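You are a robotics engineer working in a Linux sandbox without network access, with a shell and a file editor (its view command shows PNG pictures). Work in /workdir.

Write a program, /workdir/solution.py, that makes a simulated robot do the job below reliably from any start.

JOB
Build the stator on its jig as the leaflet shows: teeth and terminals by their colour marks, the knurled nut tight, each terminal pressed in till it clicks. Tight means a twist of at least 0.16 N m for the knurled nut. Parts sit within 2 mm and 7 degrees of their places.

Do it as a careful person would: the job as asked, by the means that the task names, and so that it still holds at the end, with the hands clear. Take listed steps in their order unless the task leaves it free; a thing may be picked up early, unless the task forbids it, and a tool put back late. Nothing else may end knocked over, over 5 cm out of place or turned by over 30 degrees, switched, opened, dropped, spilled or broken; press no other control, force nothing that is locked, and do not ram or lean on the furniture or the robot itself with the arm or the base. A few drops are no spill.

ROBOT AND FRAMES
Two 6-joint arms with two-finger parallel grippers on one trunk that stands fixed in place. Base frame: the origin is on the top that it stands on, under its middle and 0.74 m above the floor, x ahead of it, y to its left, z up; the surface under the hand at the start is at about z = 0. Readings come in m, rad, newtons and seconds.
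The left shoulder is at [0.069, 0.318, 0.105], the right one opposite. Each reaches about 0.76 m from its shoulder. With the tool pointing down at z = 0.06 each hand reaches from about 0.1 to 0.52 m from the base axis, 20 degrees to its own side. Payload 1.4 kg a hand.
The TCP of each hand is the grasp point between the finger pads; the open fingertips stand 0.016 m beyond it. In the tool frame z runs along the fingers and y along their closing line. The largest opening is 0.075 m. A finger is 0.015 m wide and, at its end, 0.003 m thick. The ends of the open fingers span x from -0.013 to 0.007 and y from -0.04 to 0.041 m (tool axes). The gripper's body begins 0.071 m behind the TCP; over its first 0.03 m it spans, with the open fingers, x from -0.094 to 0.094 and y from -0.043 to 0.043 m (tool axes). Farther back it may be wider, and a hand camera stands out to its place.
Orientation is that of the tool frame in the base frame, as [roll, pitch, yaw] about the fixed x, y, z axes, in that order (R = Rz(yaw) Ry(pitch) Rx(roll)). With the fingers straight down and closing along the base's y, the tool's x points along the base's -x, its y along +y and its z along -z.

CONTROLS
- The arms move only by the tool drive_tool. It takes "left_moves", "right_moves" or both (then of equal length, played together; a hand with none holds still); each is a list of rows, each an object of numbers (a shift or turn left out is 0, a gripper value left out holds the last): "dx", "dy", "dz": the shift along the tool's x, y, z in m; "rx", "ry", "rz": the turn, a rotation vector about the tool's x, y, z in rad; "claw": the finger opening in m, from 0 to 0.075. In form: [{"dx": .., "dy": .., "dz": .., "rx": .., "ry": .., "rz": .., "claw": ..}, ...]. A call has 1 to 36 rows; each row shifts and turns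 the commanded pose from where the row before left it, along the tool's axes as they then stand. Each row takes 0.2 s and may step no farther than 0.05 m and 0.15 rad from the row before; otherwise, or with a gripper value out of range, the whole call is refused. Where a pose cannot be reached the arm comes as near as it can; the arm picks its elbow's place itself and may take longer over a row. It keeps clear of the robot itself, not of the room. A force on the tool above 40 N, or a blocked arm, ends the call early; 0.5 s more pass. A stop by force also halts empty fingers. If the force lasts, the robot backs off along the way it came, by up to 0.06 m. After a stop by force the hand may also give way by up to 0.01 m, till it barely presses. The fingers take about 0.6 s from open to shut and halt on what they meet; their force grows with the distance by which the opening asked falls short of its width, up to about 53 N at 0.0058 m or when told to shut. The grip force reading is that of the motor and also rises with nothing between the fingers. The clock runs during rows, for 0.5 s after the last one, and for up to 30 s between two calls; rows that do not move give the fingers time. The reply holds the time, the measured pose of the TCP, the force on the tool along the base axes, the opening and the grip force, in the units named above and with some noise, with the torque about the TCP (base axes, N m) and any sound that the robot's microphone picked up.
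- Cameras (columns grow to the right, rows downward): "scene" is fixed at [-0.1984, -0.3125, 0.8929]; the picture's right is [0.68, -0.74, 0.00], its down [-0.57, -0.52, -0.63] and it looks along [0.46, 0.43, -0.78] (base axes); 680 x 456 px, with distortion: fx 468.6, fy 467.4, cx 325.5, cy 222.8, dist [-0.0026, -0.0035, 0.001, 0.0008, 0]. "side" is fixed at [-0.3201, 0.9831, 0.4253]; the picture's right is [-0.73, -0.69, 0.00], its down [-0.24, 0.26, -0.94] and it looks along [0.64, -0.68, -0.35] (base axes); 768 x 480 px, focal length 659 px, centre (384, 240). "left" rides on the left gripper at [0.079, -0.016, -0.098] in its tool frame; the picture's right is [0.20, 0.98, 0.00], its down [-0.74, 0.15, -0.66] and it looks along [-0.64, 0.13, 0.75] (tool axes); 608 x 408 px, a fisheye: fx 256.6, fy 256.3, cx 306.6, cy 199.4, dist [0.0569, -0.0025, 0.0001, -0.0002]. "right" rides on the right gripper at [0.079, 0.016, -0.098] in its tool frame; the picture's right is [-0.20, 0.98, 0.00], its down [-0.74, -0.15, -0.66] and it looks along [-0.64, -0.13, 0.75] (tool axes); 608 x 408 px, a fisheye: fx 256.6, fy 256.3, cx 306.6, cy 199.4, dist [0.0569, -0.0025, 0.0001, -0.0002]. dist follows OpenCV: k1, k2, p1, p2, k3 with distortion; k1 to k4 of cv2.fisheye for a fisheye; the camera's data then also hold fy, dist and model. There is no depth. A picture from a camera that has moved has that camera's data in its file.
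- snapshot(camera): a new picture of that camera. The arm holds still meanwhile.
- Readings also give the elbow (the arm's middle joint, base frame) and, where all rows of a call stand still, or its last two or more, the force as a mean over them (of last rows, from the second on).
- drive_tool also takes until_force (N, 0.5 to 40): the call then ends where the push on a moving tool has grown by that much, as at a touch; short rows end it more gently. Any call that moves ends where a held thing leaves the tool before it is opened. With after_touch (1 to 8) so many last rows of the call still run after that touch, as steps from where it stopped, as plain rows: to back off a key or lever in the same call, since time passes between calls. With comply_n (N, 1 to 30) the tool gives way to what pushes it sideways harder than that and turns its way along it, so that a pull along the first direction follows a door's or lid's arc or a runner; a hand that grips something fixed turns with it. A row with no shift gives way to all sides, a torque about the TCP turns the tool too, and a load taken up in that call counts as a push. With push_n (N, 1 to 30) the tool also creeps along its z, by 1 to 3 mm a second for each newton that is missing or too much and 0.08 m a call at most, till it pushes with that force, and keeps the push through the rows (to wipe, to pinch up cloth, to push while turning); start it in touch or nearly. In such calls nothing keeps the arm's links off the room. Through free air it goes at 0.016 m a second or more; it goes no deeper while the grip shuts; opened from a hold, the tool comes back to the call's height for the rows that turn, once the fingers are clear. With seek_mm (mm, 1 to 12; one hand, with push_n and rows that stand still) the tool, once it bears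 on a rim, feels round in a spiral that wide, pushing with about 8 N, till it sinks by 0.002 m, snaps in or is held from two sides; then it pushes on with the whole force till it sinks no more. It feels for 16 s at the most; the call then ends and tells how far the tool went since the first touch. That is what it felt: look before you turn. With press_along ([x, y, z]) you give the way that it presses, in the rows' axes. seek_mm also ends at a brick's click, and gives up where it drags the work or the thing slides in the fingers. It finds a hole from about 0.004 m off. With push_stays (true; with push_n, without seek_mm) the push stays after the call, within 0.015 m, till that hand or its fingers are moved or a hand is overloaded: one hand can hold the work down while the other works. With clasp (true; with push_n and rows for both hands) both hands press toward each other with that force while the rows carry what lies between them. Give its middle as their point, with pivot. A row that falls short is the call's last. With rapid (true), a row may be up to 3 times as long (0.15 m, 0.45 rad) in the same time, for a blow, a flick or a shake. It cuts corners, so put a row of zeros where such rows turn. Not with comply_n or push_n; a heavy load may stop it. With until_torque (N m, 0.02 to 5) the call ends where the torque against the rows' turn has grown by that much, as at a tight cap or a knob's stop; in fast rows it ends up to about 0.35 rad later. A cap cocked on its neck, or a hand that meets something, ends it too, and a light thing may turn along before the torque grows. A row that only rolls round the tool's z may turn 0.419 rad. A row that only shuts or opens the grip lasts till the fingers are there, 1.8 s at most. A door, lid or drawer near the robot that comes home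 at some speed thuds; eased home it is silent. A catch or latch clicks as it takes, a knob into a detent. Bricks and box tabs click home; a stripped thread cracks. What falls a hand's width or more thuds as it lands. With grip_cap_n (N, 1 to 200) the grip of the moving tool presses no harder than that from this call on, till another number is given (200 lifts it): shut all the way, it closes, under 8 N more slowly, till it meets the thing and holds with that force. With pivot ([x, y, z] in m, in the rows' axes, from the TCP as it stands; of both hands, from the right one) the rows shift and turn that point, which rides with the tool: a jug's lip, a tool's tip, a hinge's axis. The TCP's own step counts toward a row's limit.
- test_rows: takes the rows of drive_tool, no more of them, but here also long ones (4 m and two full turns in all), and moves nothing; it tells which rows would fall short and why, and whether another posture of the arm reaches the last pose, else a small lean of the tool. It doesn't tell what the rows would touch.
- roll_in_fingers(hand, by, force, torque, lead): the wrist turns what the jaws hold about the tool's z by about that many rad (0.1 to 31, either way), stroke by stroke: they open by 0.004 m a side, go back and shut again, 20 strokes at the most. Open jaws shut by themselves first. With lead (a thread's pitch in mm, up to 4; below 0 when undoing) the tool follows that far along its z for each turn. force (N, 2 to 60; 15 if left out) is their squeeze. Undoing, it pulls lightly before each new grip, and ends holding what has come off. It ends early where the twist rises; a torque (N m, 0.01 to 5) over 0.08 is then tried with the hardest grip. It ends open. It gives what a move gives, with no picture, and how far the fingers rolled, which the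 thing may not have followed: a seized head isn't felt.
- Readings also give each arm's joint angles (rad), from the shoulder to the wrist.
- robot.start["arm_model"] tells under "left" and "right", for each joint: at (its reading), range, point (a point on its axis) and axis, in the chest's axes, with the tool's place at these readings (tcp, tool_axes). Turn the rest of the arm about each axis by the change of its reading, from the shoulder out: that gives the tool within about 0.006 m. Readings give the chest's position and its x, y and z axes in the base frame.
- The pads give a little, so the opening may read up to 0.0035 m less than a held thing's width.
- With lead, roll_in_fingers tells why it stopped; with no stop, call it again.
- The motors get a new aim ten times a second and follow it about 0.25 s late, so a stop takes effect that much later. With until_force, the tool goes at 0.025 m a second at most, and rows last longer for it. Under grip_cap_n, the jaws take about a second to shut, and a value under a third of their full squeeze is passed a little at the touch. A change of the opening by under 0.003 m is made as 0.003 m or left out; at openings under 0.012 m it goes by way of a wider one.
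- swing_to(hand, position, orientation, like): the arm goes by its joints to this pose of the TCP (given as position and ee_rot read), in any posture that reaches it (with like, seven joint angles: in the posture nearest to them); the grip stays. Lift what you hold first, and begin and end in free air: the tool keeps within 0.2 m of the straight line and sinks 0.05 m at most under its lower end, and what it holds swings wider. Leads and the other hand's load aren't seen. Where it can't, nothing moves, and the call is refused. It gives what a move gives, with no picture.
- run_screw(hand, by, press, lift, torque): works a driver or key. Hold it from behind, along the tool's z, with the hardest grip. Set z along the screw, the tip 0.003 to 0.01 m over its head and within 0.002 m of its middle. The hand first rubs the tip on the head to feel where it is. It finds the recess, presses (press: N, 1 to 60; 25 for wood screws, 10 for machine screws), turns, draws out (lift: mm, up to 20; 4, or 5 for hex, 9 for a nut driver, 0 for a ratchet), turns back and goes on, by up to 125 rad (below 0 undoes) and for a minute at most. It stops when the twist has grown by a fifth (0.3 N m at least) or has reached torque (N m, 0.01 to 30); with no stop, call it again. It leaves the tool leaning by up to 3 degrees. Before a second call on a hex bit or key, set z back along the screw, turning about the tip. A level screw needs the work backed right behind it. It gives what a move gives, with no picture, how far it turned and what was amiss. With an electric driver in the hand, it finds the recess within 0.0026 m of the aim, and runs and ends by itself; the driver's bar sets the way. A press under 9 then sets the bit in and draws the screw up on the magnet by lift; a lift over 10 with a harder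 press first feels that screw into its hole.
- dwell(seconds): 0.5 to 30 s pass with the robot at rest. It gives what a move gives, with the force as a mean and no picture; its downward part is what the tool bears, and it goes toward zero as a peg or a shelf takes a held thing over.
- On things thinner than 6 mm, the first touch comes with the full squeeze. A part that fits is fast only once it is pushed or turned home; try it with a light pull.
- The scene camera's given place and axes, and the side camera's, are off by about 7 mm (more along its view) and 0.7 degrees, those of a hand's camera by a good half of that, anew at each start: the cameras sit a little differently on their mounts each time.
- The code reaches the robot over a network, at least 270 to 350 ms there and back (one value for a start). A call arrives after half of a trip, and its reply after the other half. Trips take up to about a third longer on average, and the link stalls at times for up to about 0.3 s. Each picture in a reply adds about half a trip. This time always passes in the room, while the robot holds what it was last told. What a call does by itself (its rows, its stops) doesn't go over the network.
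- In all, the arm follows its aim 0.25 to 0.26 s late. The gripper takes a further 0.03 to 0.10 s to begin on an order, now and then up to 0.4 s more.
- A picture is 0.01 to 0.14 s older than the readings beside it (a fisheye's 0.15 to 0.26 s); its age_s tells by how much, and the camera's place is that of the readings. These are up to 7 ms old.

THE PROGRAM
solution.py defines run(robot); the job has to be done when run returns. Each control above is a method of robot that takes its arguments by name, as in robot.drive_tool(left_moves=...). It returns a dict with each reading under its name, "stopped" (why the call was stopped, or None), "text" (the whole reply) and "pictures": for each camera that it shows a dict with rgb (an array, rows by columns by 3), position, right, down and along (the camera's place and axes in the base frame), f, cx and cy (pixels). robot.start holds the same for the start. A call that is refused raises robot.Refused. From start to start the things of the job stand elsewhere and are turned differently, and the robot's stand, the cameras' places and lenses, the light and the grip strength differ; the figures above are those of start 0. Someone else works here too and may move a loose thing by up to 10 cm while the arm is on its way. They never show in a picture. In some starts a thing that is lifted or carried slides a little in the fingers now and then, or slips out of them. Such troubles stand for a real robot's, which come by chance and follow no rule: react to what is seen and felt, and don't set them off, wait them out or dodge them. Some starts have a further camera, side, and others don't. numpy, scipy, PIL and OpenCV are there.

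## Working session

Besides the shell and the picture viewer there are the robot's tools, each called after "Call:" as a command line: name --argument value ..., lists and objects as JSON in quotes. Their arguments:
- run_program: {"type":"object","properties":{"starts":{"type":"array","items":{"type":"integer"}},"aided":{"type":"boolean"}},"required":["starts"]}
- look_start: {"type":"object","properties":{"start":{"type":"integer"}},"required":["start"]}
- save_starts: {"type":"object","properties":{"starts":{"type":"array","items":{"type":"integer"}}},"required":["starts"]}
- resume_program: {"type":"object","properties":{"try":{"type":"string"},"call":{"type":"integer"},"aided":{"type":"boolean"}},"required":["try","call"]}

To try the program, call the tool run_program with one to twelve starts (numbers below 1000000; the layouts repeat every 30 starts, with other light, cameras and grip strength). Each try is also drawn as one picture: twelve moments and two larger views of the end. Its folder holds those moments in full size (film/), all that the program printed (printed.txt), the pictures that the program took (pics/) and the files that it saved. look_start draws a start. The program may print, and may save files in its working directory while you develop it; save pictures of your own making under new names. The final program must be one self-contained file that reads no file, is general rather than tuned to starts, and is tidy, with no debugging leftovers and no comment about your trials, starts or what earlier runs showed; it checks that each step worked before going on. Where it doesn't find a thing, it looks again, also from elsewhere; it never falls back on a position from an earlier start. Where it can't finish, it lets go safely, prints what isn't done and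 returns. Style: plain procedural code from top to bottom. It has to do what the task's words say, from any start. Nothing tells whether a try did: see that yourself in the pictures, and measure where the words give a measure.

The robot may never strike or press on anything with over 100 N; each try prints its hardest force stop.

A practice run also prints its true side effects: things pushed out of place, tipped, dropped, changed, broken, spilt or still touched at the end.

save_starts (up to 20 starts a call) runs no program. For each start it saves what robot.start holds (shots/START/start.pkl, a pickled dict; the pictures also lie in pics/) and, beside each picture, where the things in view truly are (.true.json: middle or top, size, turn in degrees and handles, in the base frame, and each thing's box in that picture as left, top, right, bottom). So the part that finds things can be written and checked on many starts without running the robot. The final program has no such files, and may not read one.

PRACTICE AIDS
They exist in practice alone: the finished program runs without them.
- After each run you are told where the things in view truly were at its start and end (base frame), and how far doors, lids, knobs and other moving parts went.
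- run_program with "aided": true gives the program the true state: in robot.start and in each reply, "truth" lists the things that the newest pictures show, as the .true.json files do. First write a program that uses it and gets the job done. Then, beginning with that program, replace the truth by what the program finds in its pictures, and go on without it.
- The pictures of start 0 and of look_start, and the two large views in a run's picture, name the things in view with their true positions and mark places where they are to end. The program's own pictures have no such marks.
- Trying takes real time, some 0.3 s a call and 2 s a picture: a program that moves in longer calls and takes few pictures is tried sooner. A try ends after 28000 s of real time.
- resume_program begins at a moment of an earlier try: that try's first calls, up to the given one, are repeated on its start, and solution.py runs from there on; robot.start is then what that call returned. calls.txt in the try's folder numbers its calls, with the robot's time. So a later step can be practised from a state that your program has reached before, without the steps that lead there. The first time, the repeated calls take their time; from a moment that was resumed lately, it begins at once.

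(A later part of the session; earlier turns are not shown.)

```bash
cd /workdir && cat runs/024_start2/debug.txt | grep -v "call dwell\|home\|travel\|locate\|load " | sed -n '/fitted board/,$p' | cut -c1-230
```

```text
[473] == checkpoint fitted board t 849.0
[473] PLAN right nut [ 0.359 -0.214  0.01 ] up 0 None [0.13  0.026 0.   ]
[475] inspect nut 0.634 0.983 (-1.2 -0.9 2.8 | -0.0 0.0 -1.2)
[480] inspect nut 0.57 0.979 (-0.2 1.7 0.8 | -0.0 0.0 -0.8)
[480] grip off (-0.7 1.6 -1.9 | -0.2 -0.2 1.2)
[481] shut 0.029 58.3
[487] down (0.4 -1.0 1.3 | -0.0 0.2 0.0)
[491] inspect nut 0.559 0.981 (-0.6 0.6 0.3 | -0.0 0.0 -1.1)
[491] PLAN left nut [0.13  0.024 0.012] up 6 1 [0.283 0.031 0.1  ]
[494] inspect nut 0.533 0.983 (0.9 2.0 -0.5 | -0.0 -0.0 -2.3)
[497] inspect nut 0.472 0.986 (0.1 -0.7 -0.7 | 0.0 -0.0 -1.8)
[497] grip off (-0.4 1.3 0.6 | -0.1 0.2 1.9)
[498] shut 0.028 57.9
[502] board 0.519 (-0.4 0.0 -0.1 | 0.0 -0.0 3.1) mandrel[0.29, 0.025, 0.065]-52/0 board[0.29, 0.025, 0.084]-87/0 nut[0.289, 0.026, 0.133]-75/3
[504] board 0.515 (-0.5 -0.1 0.1 | 0.0 -0.0 3.2) mandrel[0.29, 0.025, 0.065]-52/0 board[0.29, 0.025, 0.084]-87/0 nut[0.289, 0.026, 0.135]-75/1
[508]    rim (0.3 0.2 -4.5 | 2.4 0.1 0.2) [1.5, -0.5, 0.2]
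[509]    at -3.5 (-0.0 0.3 -1.6 | -0.2 -0.3 -0.3) [1.6, -1.9, 1.5]
[512] == checkpoint fitted nut t 916.0
[514] board 0.659 (-1.1 0.3 0.0 | -0.0 -0.0 2.9) mandrel[0.289, 0.026, 0.065]-53/0 board[0.289, 0.025, 0.084]-87/0 nut[0.289, 0.026, 0.109]-75/0
[516] board 0.605 (-1.3 0.5 -0.0 | -0.0 -0.0 2.9) mandrel[0.289, 0.026, 0.065]-53/0 board[0.289, 0.025, 0.084]-87/0 nut[0.289, 0.026, 0.109]-75/0
[516] nut 0.568 (0.5 0.7 6.6 | -0.0 0.0 -0.0)
[524] board 0.636 (-1.4 0.5 -0.1 | -0.1 -0.0 2.7) mandrel[0.289, 0.026, 0.065]-53/0 board[0.289, 0.025, 0.084]-87/0 nut[0.289, 0.026, 0.109]90/0
[524] nut 0.573 (0.6 0.8 6.0 | -0.0 0.0 0.0)
[533] board 0.628 (-1.1 0.6 -0.3 | -0.1 -0.0 2.4) mandrel[0.289, 0.026, 0.065]-53/0 board[0.289, 0.025, 0.084]-88/0 nut[0.289, 0.026, 0.108]-105/0
[533] nut 0.576 (0.6 0.6 5.6 | -0.0 0.0 0.0)
[542] board 0.648 (-1.3 0.6 -0.3 | -0.1 -0.0 2.3) mandrel[0.289, 0.026, 0.065]-53/0 board[0.289, 0.025, 0.084]-88/0 nut[0.289, 0.026, 0.107]60/0
[542] nut 0.577 (0.6 0.6 4.7 | -0.0 0.0 0.0)
[550] board 0.644 (-1.3 0.5 -0.1 | -0.1 -0.0 2.0) mandrel[0.289, 0.026, 0.065]-53/0 board[0.289, 0.025, 0.084]-88/0 nut[0.289, 0.026, 0.107]-136/0
[550] nut 0.563 (0.5 0.5 4.2 | -0.0 0.0 0.0)
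[558] board 0.643 (-1.1 0.5 -0.2 | -0.1 -0.0 1.8) mandrel[0.289, 0.026, 0.065]-54/0 board[0.289, 0.025, 0.084]-88/0 nut[0.289, 0.026, 0.106]30/0
[558] nut 0.587 (0.6 0.6 3.5 | -0.0 0.0 0.0)
[568] board 0.623 (-1.3 0.7 -0.1 | -0.1 -0.0 1.6) mandrel[0.29, 0.026, 0.065]-54/0 board[0.289, 0.025, 0.084]-88/0 nut[0.29, 0.026, 0.105]-165/0
[568] nut 0.602 (0.6 0.5 2.9 | -0.0 0.0 -0.0)
[576] board 0.649 (-1.5 0.7 -0.0 | -0.2 -0.0 1.2) mandrel[0.289, 0.026, 0.065]-54/0 board[0.289, 0.025, 0.084]-89/0 nut[0.289, 0.026, 0.105]0/0
[576] nut 0.604 (0.7 0.4 2.2 | -0.0 0.0 0.0)
[585] board 0.646 (-1.4 0.7 -0.1 | -0.2 -0.0 1.0) mandrel[0.289, 0.026, 0.065]-54/0 board[0.289, 0.026, 0.084]-89/0 nut[0.289, 0.026, 0.104]166/0
[585] nut 0.631 (0.6 0.3 1.6 | -0.0 0.0 -0.0)
[595] board 0.637 (-1.6 1.0 -0.0 | -0.2 -0.0 1.0) mandrel[0.289, 0.026, 0.065]-55/0 board[0.289, 0.026, 0.084]-89/0 nut[0.289, 0.026, 0.103]-29/0
[595] nut 0.601 (0.6 0.1 1.0 | -0.0 0.0 -0.0)
[605] board 0.64 (-1.5 0.8 0.0 | -0.2 -0.0 0.8) mandrel[0.289, 0.026, 0.065]-55/0 board[0.289, 0.026, 0.084]-89/0 nut[0.289, 0.026, 0.103]137/0
[605] nut 0.605 (0.5 0.1 0.4 | -0.0 0.0 0.0)
[615] board 0.628 (-1.3 0.6 -0.0 | -0.2 -0.0 0.1) mandrel[0.29, 0.026, 0.065]-55/0 board[0.289, 0.025, 0.084]-90/0 nut[0.29, 0.026, 0.102]-53/0
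[615] nut 0.617 (0.5 0.1 -0.2 | -0.0 0.0 -0.0)
[618] == checkpoint run down t 1194.2
[620] board 0.555 (-0.3 -0.0 -1.2 | -0.2 -0.0 -0.6) mandrel[0.29, 0.026, 0.065]-55/0 board[0.289, 0.025, 0.084]-90/0 nut[0.29, 0.026, 0.102]-56/0
[620]    draw -1.63 [-1.6, 1.0, 23.3] 0.11 (2.7 1.2 6.1 | -1.3 0.0 0.1)
[622] board 0.617 (-0.4 0.5 -1.5 | -0.2 0.0 -0.5) mandrel[0.29, 0.026, 0.065]-56/0 board[0.289, 0.025, 0.084]-90/0 nut[0.29, 0.026, 0.102]-60/0
[622]    draw -1.56 [-1.9, 0.8, 22.7] 0.12 (1.2 0.9 4.4 | -1.0 0.0 -0.6)
[624] board 0.62 (-0.4 0.5 -1.3 | -0.2 0.0 -0.6) mandrel[0.29, 0.026, 0.065]-56/0 board[0.289, 0.025, 0.084]-90/0 nut[0.29, 0.026, 0.102]-64/0
[624]    draw -1.49 [-3.0, 0.3, 22.4] 0.14 (1.2 1.0 4.4 | -1.1 0.2 -0.6)
[626] board 0.631 (-0.2 0.6 -1.2 | -0.2 0.1 -1.0) mandrel[0.29, 0.026, 0.065]-56/0 board[0.289, 0.026, 0.084]-91/0 nut[0.29, 0.026, 0.102]-68/0
[626]    draw -1.42 [-2.4, 1.8, 22.7] 0.16 (1.3 0.4 4.2 | -1.1 0.3 -0.7)
[628] board 0.619 (-0.3 0.7 -0.9 | -0.2 0.1 -2.2) mandrel[0.29, 0.026, 0.065]-57/0 board[0.289, 0.026, 0.084]-92/0 nut[0.29, 0.026, 0.102]-72/0
[628]    draw -1.35 [-1.5, 0.0, 23.2] 0.18 (1.4 1.3 4.3 | -1.1 0.5 -1.0)
[630] board 0.635 (-0.0 0.6 -0.8 | -0.2 0.1 -5.4) mandrel[0.29, 0.026, 0.065]-61/0 board[0.289, 0.026, 0.084]-95/0 nut[0.29, 0.026, 0.102]-76/0
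[630]    draw -1.28 [-2.4, 0.8, 22.7] 0.16 (2.3 0.8 4.1 | -0.9 0.5 -0.9)
[632] board 0.643 (-0.6 0.7 0.1 | -0.2 0.1 -1.6) mandrel[0.29, 0.026, 0.065]-57/0 board[0.289, 0.026, 0.084]-91/0 nut[0.29, 0.026, 0.102]-72/0
[634] board 0.659 (-0.9 0.8 0.5 | -0.2 0.1 0.1) mandrel[0.29, 0.026, 0.065]-55/0 board[0.289, 0.026, 0.084]-90/0 nut[0.29, 0.026, 0.102]-70/0
[636] board 0.65 (-0.7 0.8 0.7 | -0.2 0.1 0.3) mandrel[0.29, 0.026, 0.065]-55/0 board[0.289, 0.026, 0.084]-90/0 nut[0.29, 0.026, 0.102]-70/0
[638] board 0.677 (-0.6 0.5 0.6 | -0.2 0.1 -0.4) mandrel[0.29, 0.026, 0.066]-56/0 board[0.29, 0.025, 0.084]-90/0 nut[0.29, 0.026, 0.102]-71/0
[640] board 0.651 (-0.3 0.2 0.5 | -0.2 0.2 0.1) mandrel[0.29, 0.025, 0.066]-55/0 board[0.29, 0.025, 0.084]-90/0 nut[0.29, 0.025, 0.102]-70/1
[644] board 0.639 (-0.5 0.5 0.4 | -0.2 0.2 0.3) mandrel[0.29, 0.026, 0.065]-55/0 board[0.29, 0.025, 0.084]-89/0 nut[0.29, 0.026, 0.102]-70/0
[645] == checkpoint tight t 1225.3
[645] PLAN right blue terminal [ 0.435 -0.38   0.007] lying 9 None [ 0.205 -0.385  0.006]
[648] inspect blue terminal 0.61 0.959 (-1.9 1.0 0.2 | -0.1 -0.1 -0.0)
[654] inspect blue terminal 0.513 0.955 (-1.3 -0.8 -0.2 | -0.3 -0.1 -0.0)
[654] grip off (0.3 -0.2 2.1 | 0.1 0.1 -0.3)
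[655] shut 0.011 58.1
[661]   call drive_tool right {} t 1254.7 F [0.4, 0.7, 1.8] w 0.011 {'right hand out of reach, approached as far as the arm can': "row 1 (row 1: the arm would meet the robot's body; short by 0.005 m and 0.035 rad)"}
[661] down (-0.2 0.8 8.9 | -0.4 1.7 0.4)
[662]   call drive_tool right {} t 1255.8 F [0.0, -0.1, 0.8] w 0.011 {'right hand out of reach, approached as far as the arm can': "row 1 (row 1: the arm would meet the robot's body; short by 0.005 m and 0.035 rad)"}
[665] inspect blue terminal 0.445 0.966 (4.2 0.8 22.8 | -178.8 0.1 0.0)
[665] PLAN right blue terminal [ 0.198 -0.389  0.011] lying 9 None [ 0.205 -0.385  0.006]
[668] inspect blue terminal 0.543 0.953 (2.0 -0.6 34.3 | 179.6 -0.1 0.0)
[668] MISHAP the blue terminal lies otherwise than it seemed
[668] PLAN right blue terminal [ 0.202 -0.388  0.009] lying 0 4 [0.299 0.063 0.081]
[670] inspect blue terminal 0.51 0.888 (-1.4 0.4 -0.2 | -0.0 0.0 0.0)
[675] inspect blue terminal 0.28 0.683 (0.3 0.9 34.5 | 179.6 0.0 -0.0)
[675] grip off (-9.2 -0.6 8.3 | 115.1 -0.5 137.5)
[676] shut 0.011 58.5
[680] board 0.521 (-2.1 -0.1 0.5 | -0.2 0.2 0.5) mandrel[0.29, 0.026, 0.065]-55/0 board[0.29, 0.025, 0.084]-89/0 nut[0.29, 0.026, 0.102]-70/0
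[683] board 0.56 (-2.3 -0.0 0.6 | -0.2 0.2 1.1) mandrel[0.29, 0.026, 0.065]-55/0 board[0.29, 0.025, 0.084]-89/0 nut[0.29, 0.026, 0.102]-70/0
[687]    rim (0.3 -0.5 -3.1 | -0.2 0.3 0.1) [-0.2, 0.3, 0.4]
[688]    at -3.5 (-1.3 -0.4 -1.7 | 0.1 -0.1 -0.2) [-0.7, -0.3, 0.9]
[688] == checkpoint terminal in socket t 1300.8
[689]   call drive_tool right {} t 1302.6 F [-1.8, 0.7, 1.2] w 0.011 {}
[690] press 6 (-2.9 0.7 -8.7 | 0.3 1.5 0.1)  board[0.29, 0.025, 0.084]-90/0 red[0.13, -0.446, 0.006]37/90
[691]   call drive_tool right {} t 1304.7 F [-0.6, -0.6, 7.8] w 0.011 {}
[692] press 10 (-3.2 0.5 -9.6 | 0.3 1.9 0.2)  board[0.29, 0.025, 0.084]-90/1 red[0.13, -0.446, 0.006]37/90
[693]   call drive_tool right {} t 1306.7 F [-0.5, -1.0, 12.2] w 0.011 {}
[694] press 14 (-3.0 0.7 -10.7 | 0.5 2.2 0.1)  board[0.29, 0.025, 0.084]-90/1 red[0.13, -0.446, 0.006]37/90
[695]   call drive_tool right {} t 1309.0 F [0.0, 0.6, 15.0] w 0.011 {}
[696] press 18 (-3.0 0.7 -11.6 | 0.5 2.4 0.1)  board[0.29, 0.025, 0.085]-90/1 red[0.13, -0.446, 0.006]37/90
[697]   call drive_tool right {} t 1311.1 F [0.1, 0.8, 19.1] w 0.011 {}
[698] press 22 (-4.5 0.0 -12.5 | 0.4 2.8 0.1)  board[0.29, 0.025, 0.085]-89/1 red[0.13, -0.446, 0.006]37/90
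[699]   call drive_tool right {} t 1313.2 F [-1.6, 0.7, 24.4] w 0.011 {}
[700] press 26 (-4.9 1.0 -14.5 | 0.7 3.1 0.1)  board[0.29, 0.025, 0.085]-89/2 red[0.13, -0.446, 0.006]37/90
[701]   call drive_tool right {} t 1315.2 F [0.5, 1.6, 26.5] w 0.011 {}
[702] press 30 (-5.5 1.7 -17.1 | 1.0 3.4 0.1)  board[0.29, 0.026, 0.085]-89/2 red[0.13, -0.446, 0.006]37/90
[703]   call drive_tool right {} t 1318.8 F [1.0, 0.5, -0.5] w 0.011 {}
[706] == checkpoint fitted blue terminal t 1323.6
[706] PLAN right yellow terminal [ 0.207 -0.283  0.007] lying 15 None [ 0.205 -0.385  0.006]
[708] inspect yellow terminal 0.534 0.978 (-1.4 -0.1 31.2 | -179.9 -0.0 0.3)
[708] MISHAP the yellow terminal lies otherwise than it seemed
[708] PLAN left yellow terminal [ 0.208 -0.285  0.008] lying 0 4 [0.3   0.002 0.082]
[710]   call drive_tool left {} t 1342.9 F [3.1, -10.6, 2.7] w 0.024 {'left hand out of reach, approached as far as the arm can': 'row 27 (row 27: the arm would meet the other arm; short by 0.01 m and 0.0 rad)'}
[714] inspect yellow terminal 0.499 0.974 (-2.2 -1.9 35.1 | 179.6 -0.0 -0.6)
[714] MISHAP the yellow terminal lies otherwise than it seemed
[714] PLAN right yellow terminal [ 0.208 -0.279  0.01 ] lying 15 None [ 0.205 -0.385  0.006]
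[717] inspect yellow terminal 0.532 0.979 (0.7 -0.7 35.4 | -179.9 -0.1 0.2)
[717] MISHAP the yellow terminal lies otherwise than it seemed
[717] PLAN left yellow terminal [ 0.209 -0.285  0.01 ] lying 0 4 [0.3   0.002 0.082]
[720] inspect yellow terminal 0.527 0.977 (0.0 2.1 34.1 | 179.8 -0.1 -0.4)
[720] MISHAP the yellow terminal lies otherwise than it seemed
[720] PLAN right yellow terminal [ 0.206 -0.281  0.01 ] lying 15 None [ 0.205 -0.385  0.006]
[723] inspect yellow terminal 0.522 0.981 (0.3 2.3 2.0 | 0.3 0.1 0.0)
[727] inspect yellow terminal 0.511 0.981 (-0.2 0.1 33.4 | 179.5 0.0 -0.4)
[727] grip off (-6.2 -0.0 0.9 | 30.9 0.6 176.7)
[728] shut 0.011 58.2
[734] down (0.4 0.7 7.0 | 0.2 -0.1 -0.3)
[738] inspect yellow terminal 0.525 0.981 (-0.6 -0.7 0.9 | 0.3 0.1 0.0)
[738] PLAN right yellow terminal [ 0.191 -0.392  0.014] lying 0 11 [0.3   0.002 0.082]
[740] inspect yellow terminal 0.676 0.971 (1.8 -0.1 0.9 | -0.9 0.1 0.0)
[745] inspect yellow terminal 0.622 0.905 (0.4 0.1 32.8 | -179.0 -0.0 0.4)
[745] grip off (-9.9 0.2 9.0 | -114.6 -0.5 -137.4)
[746] shut 0.011 58.2
[750] board 0.419 (-0.6 0.4 1.0 | -0.2 0.2 -0.1) mandrel[0.29, 0.026, 0.065]-55/0 board[0.29, 0.025, 0.084]-90/0 nut[0.29, 0.026, 0.102]-70/0
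[753] board 0.362 (-0.4 0.5 1.2 | -0.2 0.2 0.8) mandrel[0.29, 0.026, 0.065]-55/0 board[0.29, 0.025, 0.084]-90/0 nut[0.29, 0.026, 0.102]-70/0
[756]    rim (1.4 -1.9 4.0 | -0.3 -1.2 -0.3) [1.5, -0.4, 3.5]
[757]    rim (-0.8 -2.2 4.1 | -1.5 -1.3 0.0) [-0.1, 1.8, 2.5]
[758]    rim (-1.4 -0.4 3.9 | -1.6 -1.3 -0.1) [1.9, 2.3, 2.2]
[760] board 0.354 (0.6 0.6 1.4 | -0.2 0.2 -4.4) mandrel[0.29, 0.026, 0.065]-55/0 board[0.291, 0.026, 0.084]-94/0 nut[0.29, 0.026, 0.102]-69/0
[764]    rim (0.3 -1.7 -0.0 | -0.3 -0.3 -0.1) [0.2, 0.8, 1.1]
[765]    rim (-1.0 -4.7 -3.2 | 0.2 -0.2 0.0) [-0.6, 2.0, -2.4]
[766]    at -3.5 (0.0 -3.6 0.8 | -0.5 -0.3 -0.2) [3.3, -1.1, 2.0]
[766] == checkpoint terminal in socket t 1455.8
[767]   call drive_tool right {} t 1457.6 F [-1.2, 0.1, 3.0] w 0.011 {}
[768] press 6 (-3.5 -1.4 -2.3 | 0.2 0.6 -0.5)  board[0.29, 0.026, 0.085]-90/2 red[0.13, -0.446, 0.006]37/90
[769]   call drive_tool right {} t 1459.7 F [-0.8, -0.1, 7.9] w 0.011 {}
[770] press 10 (-3.2 -0.3 -3.1 | 0.1 0.9 -0.1)  board[0.29, 0.026, 0.085]-90/2 red[0.13, -0.446, 0.006]37/90
[771]   call drive_tool right {} t 1461.8 F [0.5, -0.9, 12.9] w 0.011 {}
[772] press 14 (-4.0 -0.2 -3.9 | 0.3 1.1 -0.2)  board[0.29, 0.026, 0.085]-90/2 red[0.13, -0.446, 0.006]37/90
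[773]   call drive_tool right {} t 1464.0 F [-0.6, 0.0, 17.0] w 0.011 {}
[774] press 18 (-4.4 0.6 -4.8 | 0.4 1.4 -0.2)  board[0.29, 0.026, 0.085]-90/2 red[0.13, -0.446, 0.006]37/90
[775]   call drive_tool right {} t 1466.1 F [1.0, 0.8, 22.0] w 0.011 {}
[776] press 22 (-6.0 1.6 -7.7 | 0.7 1.7 -0.3)  board[0.29, 0.026, 0.085]-90/2 red[0.13, -0.446, 0.006]37/90
[777]   call drive_tool right {} t 1468.3 F [1.0, -0.4, 21.9] w 0.011 {}
[778] press 26 (-6.2 2.1 -11.2 | 1.0 2.3 -0.4)  board[0.29, 0.026, 0.085]-90/2 red[0.13, -0.446, 0.006]37/90
[779]   call drive_tool right {} t 1470.4 F [-0.9, 1.3, 26.1] w 0.011 {}
[780] press 30 (-7.0 1.9 -11.9 | 1.0 2.6 -0.4)  board[0.29, 0.026, 0.085]-90/2 red[0.13, -0.446, 0.006]37/90
[781]   call drive_tool right {} t 1474.0 F [1.3, 0.9, 0.5] w 0.011 {}
[784] == checkpoint fitted yellow terminal t 1478.6
[784] PLAN right red terminal [ 0.14  -0.452  0.007] lying 5 None [ 0.19  -0.4    0.006]
[786] inspect red terminal 0.608 0.977 (-0.9 -1.9 -3.6 | 0.2 -0.0 0.0)
[791] inspect red terminal 0.503 0.978 (1.9 0.2 0.3 | -0.2 0.0 -0.0)
[791] grip off (-8.6 -0.1 10.5 | 0.6 -0.8 0.0)
[792]   call drive_tool right {} t 1492.7 F [0.1, 0.0, 0.6] w 0.0 {'stopped': 'stopped in row 1 (right hand): the force on the tool passed its limit at 40 N (the readings are from after the stop); the commanded pose is now the mea
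[792] shut 0.0 43.9
[793]   call drive_tool right {} t 1494.1 F [0.1, 0.5, 1.0] w 0.024 {'stops so far': '1, the hardest at 40 N'}
[794]   call drive_tool right {} t 1495.7 F [-1.8, 3.5, 13.5] w 0.024 {'stops so far': '1, the hardest at 40 N'}
[794] MISHAP the fingers missed the red terminal
[794] PLAN right red terminal [ 0.141 -0.449  0.006] lying 6 None [ 0.19  -0.4    0.006]
[795]   call swing_to right {'hand': 'right', 'position': [0.1400222641995132, -0.4364969265164572, 0.012268602833333822], 'orientation': [-3.0494015873183553, -0.7114652366870311, 0.5976122882375183], 'like': [-1.695, 0.279, 0.0,
[796]   call drive_tool right {} t 1499.2 F [-0.3, -1.7, -0.9] w 0.024 {'stops so far': '1, the hardest at 40 N'}
[797]   call drive_tool right {} t 1500.6 F [-1.8, -4.0, -3.3] w 0.024 {'stops so far': '1, the hardest at 40 N'}
[798] inspect red terminal 0.605 0.979 (-0.4 3.0 1.1 | 5.0 -0.0 -0.0)
[799]   call drive_tool right {} t 1502.8 F [-0.6, 1.2, -0.2] w 0.024 {'stops so far': '1, the hardest at 40 N'}
[800]   call drive_tool right {} t 1504.3 F [-0.9, -1.0, -0.3] w 0.024 {'stops so far': '1, the hardest at 40 N'}
[801]   call drive_tool right {} t 1506.0 F [-4.5, -0.6, 10.1] w 0.024 {'stops so far': '1, the hardest at 40 N'}
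[802]   call drive_tool right {} t 1507.4 F [-8.2, -2.6, 14.2] w 0.024 {'stops so far': '1, the hardest at 40 N'}
[803]   call drive_tool right {} t 1508.8 F [-10.3, -2.4, 18.1] w 0.024 {'stops so far': '1, the hardest at 40 N'}
[804] inspect red terminal 0.596 0.978 (0.0 0.4 0.1 | -1.1 -0.0 -0.0)
[804] grip off (-2.7 -1.1 7.0 | 1.1 -0.6 -1.4)
[805]   call drive_tool right {} t 1511.0 F [-7.4, -3.4, 15.4] w 0.011 {'stops so far': '1, the hardest at 40 N'}
[805] shut 0.011 57.7
[806]   call drive_tool right {} t 1512.8 F [-0.5, 0.1, -0.9] w 0.011 {'stops so far': '1, the hardest at 40 N'}
[808]   call drive_tool right {} t 1515.2 F [0.0, -0.5, 1.1] w 0.011 {'stops so far': '1, the hardest at 40 N'}
[810]   call drive_tool right {} t 1517.7 F [1.0, 0.9, 0.3] w 0.011 {'stops so far': '1, the hardest at 40 N'}
[811]   call drive_tool right {} t 1519.6 F [-4.3, -1.1, 8.2] w 0.011 {'stops so far': '1, the hardest at 40 N'}
[811] down (0.5 0.9 0.6 | 0.7 -0.2 -0.2)
[812]   call drive_tool right {} t 1521.0 F [-0.7, -0.4, -0.1] w 0.011 {'stops so far': '1, the hardest at 40 N'}
[813]   call drive_tool right {} t 1522.5 F [-0.8, -0.2, -0.7] w 0.021 {'stops so far': '1, the hardest at 40 N'}
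[814]   call drive_tool right {} t 1524.3 F [-0.7, -0.1, -0.4] w 0.021 {'stops so far': '1, the hardest at 40 N'}
[815] inspect red terminal 0.62 0.975 (-0.2 -0.7 0.6 | 0.5 0.0 -0.0)
[815] PLAN right red terminal [ 0.177 -0.406  0.007] lying 0 20 [0.249 0.033 0.083]
[816]   call drive_tool right {} t 1531.7 F [-0.2, -0.7, 0.5] w 0.024 {'stops so far': '1, the hardest at 40 N'}
[817] inspect red terminal 0.607 0.874 (-4.2 0.7 33.4 | 179.1 0.0 -0.8)
[817] MISHAP the red terminal lies otherwise than it seemed
[817] PLAN right red terminal [ 0.174 -0.408  0.012] lying 10 None [ 0.19  -0.4    0.006]
[818]   call drive_tool right {} t 1535.7 F [-0.6, -0.2, 1.3] w 0.024 {'stops so far': '1, the hardest at 40 N'}
[819] inspect red terminal 0.483 0.957 (1.4 -0.9 32.6 | -179.8 0.0 -0.3)
[819] MISHAP the red terminal lies otherwise than it seemed
[819] PLAN right red terminal [ 0.177 -0.407  0.01 ] lying 0 20 [0.249 0.033 0.083]
[820]   call drive_tool right {} t 1539.0 F [-0.2, 0.4, 1.0] w 0.024 {'stops so far': '1, the hardest at 40 N'}
[821] inspect red terminal 0.539 0.882 (-1.1 -0.6 32.6 | 180.0 -0.0 -0.4)
[821] MISHAP the red terminal lies otherwise than it seemed
[821] PLAN right red terminal [ 0.175 -0.408  0.011] lying 10 None [ 0.19  -0.4    0.006]
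[822]   call drive_tool right {} t 1543.0 F [-0.2, -0.6, 1.6] w 0.024 {'stops so far': '1, the hardest at 40 N'}
[823] inspect red terminal 0.503 0.965 (0.4 -0.6 32.5 | -179.6 0.1 -0.3)
[823] MISHAP the red terminal lies otherwise than it seemed
[823] PLAN right red terminal [ 0.177 -0.407  0.011] lying 0 20 [0.249 0.033 0.083]
[824]   call drive_tool right {} t 1546.4 F [0.3, -0.3, 1.3] w 0.024 {'stops so far': '1, the hardest at 40 N'}
[825] inspect red terminal 0.542 0.897 (-0.3 -0.5 -0.2 | -0.2 0.2 0.0)
[826]   call drive_tool right {} t 1548.5 F [-0.8, -0.7, 1.0] w 0.024 {'stops so far': '1, the hardest at 40 N'}
[827]   call drive_tool right {} t 1550.2 F [1.4, -0.3, 2.7] w 0.024 {'stops so far': '1, the hardest at 40 N'}
[828] inspect red terminal 0.398 0.765 (-0.3 -0.0 0.3 | -0.6 0.1 -0.0)
[828] grip off (-0.5 -0.6 0.1 | -0.2 0.1 -0.7)
[829]   call drive_tool right {} t 1552.4 F [0.0, -0.4, 2.6] w 0.011 {'stops so far': '1, the hardest at 40 N'}
[829] shut 0.011 58.0
[830]   call drive_tool right {} t 1554.2 F [-0.7, 0.1, -0.9] w 0.011 {'stops so far': '1, the hardest at 40 N'}
[832]   call drive_tool right {} t 1559.6 F [-0.4, 0.0, 0.4] w 0.011 {'stops so far': '1, the hardest at 40 N'}
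[833] board 0.36 (-1.8 2.7 1.6 | -0.2 0.2 1.7) mandrel[0.29, 0.026, 0.065]-54/0 board[0.29, 0.027, 0.084]-89/0 nut[0.29, 0.026, 0.102]-69/0
[834]   call drive_tool right {} t 1562.5 F [-1.5, -1.0, -1.0] w 0.011 {'stops so far': '1, the hardest at 40 N'}
[835] board 0.321 (-0.5 1.6 1.7 | -0.2 0.2 0.8) mandrel[0.29, 0.026, 0.065]-54/0 board[0.29, 0.027, 0.084]-89/0 nut[0.29, 0.026, 0.102]-69/0
[836]   call drive_tool right {} t 1565.2 F [1.7, 0.1, 0.4] w 0.011 {'stops so far': '1, the hardest at 40 N'}
[837]   call drive_tool right {} t 1567.2 F [2.6, 0.5, 2.6] w 0.011 {'stops so far': '1, the hardest at 40 N'}
[837]    rim (1.6 -1.1 0.4 | -0.6 -0.6 0.4) [2.6, 0.5, 2.6]
[838]   call drive_tool right {} t 1568.8 F [1.1, 1.9, 0.8] w 0.011 {'stops so far': '1, the hardest at 40 N'}
[838]    rim (-1.0 -0.4 0.3 | -1.1 -0.9 0.4) [1.1, 1.9, 0.8]
[839]   call drive_tool right {} t 1570.5 F [1.3, 2.3, 0.7] w 0.011 {'stops so far': '1, the hardest at 40 N'}
[839]    rim (-3.1 2.4 0.2 | -1.2 -0.9 0.3) [1.3, 2.3, 0.7]
[840]   call drive_tool right {} t 1572.3 F [-2.4, -2.3, -1.2] w 0.011 {'stops so far': '1, the hardest at 40 N'}
[841] board 0.408 (-0.7 0.9 1.5 | -0.2 0.2 0.4) mandrel[0.29, 0.026, 0.065]-54/0 board[0.29, 0.026, 0.084]-90/0 nut[0.29, 0.026, 0.102]-69/0
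[842]   call drive_tool right {} t 1574.4 F [0.8, 0.9, 0.9] w 0.011 {'stops so far': '1, the hardest at 40 N'}
[843]   call drive_tool right {} t 1575.9 F [0.5, -0.4, -0.8] w 0.011 {'stops so far': '1, the hardest at 40 N'}
[844]   call drive_tool right {} t 1577.5 F [-0.1, -0.5, -0.9] w 0.011 {'stops so far': '1, the hardest at 40 N'}
[845]   call drive_tool right {} t 1579.5 F [0.4, 0.7, 3.3] w 0.011 {'stops so far': '1, the hardest at 40 N'}
[845]    rim (1.0 -0.7 -0.5 | -0.2 -0.3 -0.1) [0.4, 0.7, 3.3]
[846]   call drive_tool right {} t 1581.1 F [-1.7, 0.2, 0.4] w 0.011 {'stops so far': '1, the hardest at 40 N'}
[846]    rim (-0.3 -3.2 -0.4 | 0.1 -0.6 0.1) [-1.7, 0.2, 0.4]
[847]   call drive_tool right {} t 1582.8 F [-2.0, 0.0, -0.7] w 0.011 {'stops so far': '1, the hardest at 40 N'}
[847]    rim (-0.8 -5.6 -0.3 | 0.2 -0.7 0.0) [-2.0, 0.0, -0.7]
[848]   call drive_tool right {} t 1584.7 F [0.6, -0.6, -0.2] w 0.011 {'stops so far': '1, the hardest at 40 N'}
[849] board 0.32 (0.6 1.8 1.7 | -0.2 0.2 0.2) mandrel[0.29, 0.026, 0.065]-54/0 board[0.291, 0.027, 0.084]-91/0 nut[0.29, 0.026, 0.102]-69/0
[850]   call drive_tool right {} t 1586.7 F [-4.8, -2.8, -2.0] w 0.011 {'stops so far': '1, the hardest at 40 N'}
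[851]   call drive_tool right {} t 1588.1 F [0.0, 1.3, -0.3] w 0.011 {'stops so far': '1, the hardest at 40 N'}
[852]   call drive_tool right {} t 1589.6 F [0.5, 0.1, -0.4] w 0.011 {'stops so far': '1, the hardest at 40 N'}
[853]   call drive_tool right {} t 1591.6 F [2.2, 0.7, 1.4] w 0.011 {'stops so far': '1, the hardest at 40 N'}
[853]    rim (0.6 -0.9 0.2 | -0.4 -0.8 0.1) [2.2, 0.7, 1.4]
[854]   call drive_tool right {} t 1593.2 F [2.7, -0.1, 2.2] w 0.011 {'stops so far': '1, the hardest at 40 N'}
[854]    rim (3.6 -0.0 0.3 | -0.9 -0.5 0.1) [2.7, -0.1, 2.2]
[855]   call drive_tool right {} t 1594.9 F [1.3, 0.2, 1.0] w 0.011 {'stops so far': '1, the hardest at 40 N'}
[855]    rim (7.2 2.7 -0.3 | -0.7 -0.7 -0.1) [1.3, 0.2, 1.0]
[856]   call drive_tool right {} t 1597.0 F [-1.0, -0.9, -0.7] w 0.011 {'stops so far': '1, the hardest at 40 N'}
[857] board 0.469 (-0.7 1.3 1.6 | -0.2 0.1 -7.2) mandrel[0.29, 0.026, 0.065]-55/0 board[0.289, 0.026, 0.084]-97/0 nut[0.29, 0.026, 0.102]-69/0
[858]   call drive_tool right {} t 1599.7 F [2.3, 0.7, -0.9] w 0.011 {'stops so far': '1, the hardest at 40 N'}
[859]   call drive_tool right {} t 1601.1 F [0.8, 0.1, -0.2] w 0.011 {'stops so far': '1, the hardest at 40 N'}
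[860]   call drive_tool right {} t 1602.6 F [-1.9, -1.5, -0.3] w 0.011 {'stops so far': '1, the hardest at 40 N'}
[861]   call drive_tool right {} t 1604.6 F [0.7, -0.9, 0.4] w 0.011 {'stops so far': '1, the hardest at 40 N'}
[861]    rim (-0.1 -1.7 -0.4 | -0.1 -0.3 -0.1) [0.7, -0.9, 0.4]
[862]   call drive_tool right {} t 1606.2 F [0.7, 0.5, -0.3] w 0.011 {'stops so far': '1, the hardest at 40 N'}
[862]    rim (-3.4 0.5 -1.2 | 0.2 -0.3 0.0) [0.7, 0.5, -0.3]
[863]   call drive_tool right {} t 1607.9 F [1.6, 0.8, 0.8] w 0.011 {'stops so far': '1, the hardest at 40 N'}
[863]    rim (-7.9 -0.1 -2.1 | 0.2 -0.1 0.0) [1.6, 0.8, 0.8]
[864]   call drive_tool right {} t 1609.7 F [-0.1, -0.3, 0.7] w 0.011 {'stops so far': '1, the hardest at 40 N'}
[864]    at -3.5 (-0.3 -1.8 -0.7 | -0.2 -0.2 -0.1) [-0.1, -0.3, 0.7]
[864] == checkpoint terminal in socket t 1609.7
[865]   call drive_tool right {} t 1611.7 F [-0.5, 0.1, 3.2] w 0.011 {'stops so far': '1, the hardest at 40 N'}
[866] press 6 (-3.3 -1.1 -2.0 | 0.2 0.5 -0.6) so far: 1, the hardest at 40 N board[0.29, 0.027, 0.084]-102/1 red[0.259, 0.027, 0.096]-129/14 yellow[0.323, -0.087, 0.006]-178/90 blue[0.321, 0.008, 0.086]21/90
[867]   call drive_tool right {} t 1613.9 F [-1.6, 0.6, 7.4] w 0.011 {'stops so far': '1, the hardest at 40 N'}
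[868] press 10 (-2.7 0.1 -3.1 | 0.1 0.8 -0.2) 
stops so far: 1, the hardest at 40 N board[0.29, 0.027, 0.085]-102/1 red[0.259, 0.027, 0.096]-129/14 yellow[0.323, -0.087, 0.006]-178/90 blue[0.317, 0.007, 0.086]-161/91
[869]   call drive_tool right {} t 1616.2 F [0.7, 0.4, 11.3] w 0.011 {'stops so far': '1, the hardest at 40 N'}
[870] press 14 (-4.1 0.3 -4.0 | 0.4 1.1 -0.4) 
stops so far: 1, the hardest at 40 N board[0.29, 0.026, 0.085]-102/2 red[0.259, 0.027, 0.096]-129/14 yellow[0.323, -0.087, 0.006]-178/90 blue[0.318, 0.007, 0.087]-168/91
[871]   call drive_tool right {} t 1618.3 F [0.2, 0.2, 14.9] w 0.011 {'stops so far': '1, the hardest at 40 N'}
[872] press 18 (-4.2 0.6 -5.0 | 0.4 1.3 -0.4) 
stops so far: 1, the hardest at 40 N board[0.29, 0.026, 0.085]-102/2 red[0.259, 0.027, 0.096]-129/14 yellow[0.323, -0.087, 0.006]-178/90 blue[0.316, 0.006, 0.087]-163/91
[873]   call drive_tool right {} t 1620.4 F [-2.0, 0.0, 18.7] w 0.011 {'stops so far': '1, the hardest at 40 N'}
[874] press 22 (-4.9 0.7 -6.3 | 0.5 1.6 -0.4) 
stops so far: 1, the hardest at 40 N board[0.29, 0.026, 0.085]-102/2 red[0.259, 0.027, 0.096]-129/14 yellow[0.323, -0.087, 0.006]-178/90 blue[0.316, 0.005, 0.086]-163/91
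[875]   call drive_tool right {} t 1622.5 F [-0.6, -0.6, 21.3] w 0.011 {'stops so far': '1, the hardest at 40 N'}
[876] press 26 (-6.2 2.1 -11.4 | 1.1 2.3 -0.4) 
stops so far: 1, the hardest at 40 N board[0.29, 0.026, 0.085]-102/2 red[0.259, 0.027, 0.096]-129/14 yellow[0.323, -0.087, 0.006]-178/90 blue[0.316, 0.005, 0.086]-163/91
[877]   call drive_tool right {} t 1624.6 F [0.9, 0.8, 25.9] w 0.011 {'stops so far': '1, the hardest at 40 N'}
[878] press 30 (-6.8 1.8 -12.1 | 1.0 2.5 -0.5) 
stops so far: 1, the hardest at 40 N board[0.29, 0.026, 0.085]-102/2 red[0.259, 0.027, 0.096]-129/14 yellow[0.323, -0.087, 0.006]-178/90 blue[0.316, 0.005, 0.086]-163/91
[879]   call drive_tool right {} t 1628.2 F [0.2, -0.7, -1.3] w 0.011 {'stops so far': '1, the hardest at 40 N'}
[880]   call drive_tool right {} t 1629.6 F [-4.5, -3.4, -2.4] w 0.011 {'stops so far': '1, the hardest at 40 N'}
[881]   call drive_tool right {} t 1630.8 F [-0.7, -0.3, 0.1] w 0.021 {'stops so far': '1, the hardest at 40 N'}
[882]   call drive_tool right {} t 1632.6 F [0.3, -0.5, -0.8] w 0.021 {'stops so far': '1, the hardest at 40 N'}
[882] == checkpoint fitted red terminal t 1632.6
[882] END t 1632.6
```

```bash
cd /workdir; ls; wc -l src/*.py dev/*.py; ls runs | tail -20
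```

```text
__pycache__
build.sh
dev
mont.py
mt.py
pics
runs
shots
sl.py
solution.py
src
start0
t1.py
t10.py
t11.py
t12.py
t13.py
t14.py
t15.py
t16.py
t17.py
t18.py
t19.py
t2.py
t20.py
t21.py
t22.py
t23.py
t24.py
t25.py
t26.py
t27.py
t28.py
t29.py
t3.py
t30.py
t31.py
t32.py
t33.py
t34.py
t35.py
t36.py
t37.py
t4.py
t5.py
t6.py
t7.py
t8.py
t9.py
v
   124 src/a_geometry.py
   122 src/b_models.py
   188 src/c_vision.py
   139 src/d_calibration.py
   292 src/e_finding.py
   284 src/f_motion.py
    67 src/g_survey.py
   140 src/h_planning.py
   115 src/i_handling.py
   129 src/j_building.py
   136 src/k_nut.py
    60 src/l_job.py
    75 dev/base.py
    42 dev/cam.py
    47 dev/dots.py
    28 dev/e1.py
    24 dev/e10.py
    37 dev/e11.py
    28 dev/e12.py
    34 dev/e13.py
    36 dev/e14.py
    24 dev/e2.py
    39 dev/e3.py
    49 dev/e4.py
    52 dev/e5.py
     5 dev/e6.py
    50 dev/e7.py
    18 dev/e8.py
    32 dev/e9.py
     6 dev/edit.py
    18 dev/fake.py
    78 dev/fit.py
   125 dev/k.py
     2 dev/lib.py
    11 dev/main.py
    30 dev/parts.py
    23 dev/showlog.py
    54 dev/spy.py
   104 dev/tools.py
  2867 total
010_start0
010_start2
011_start0
012_start0
013_start0
013_start1
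013_start2
013_start5
013_start9
014_start0
015_start2
016_start0
017_start0
018_start0
019_start0
020_start0
021_start0
022_start0
023_start2
024_start2
```

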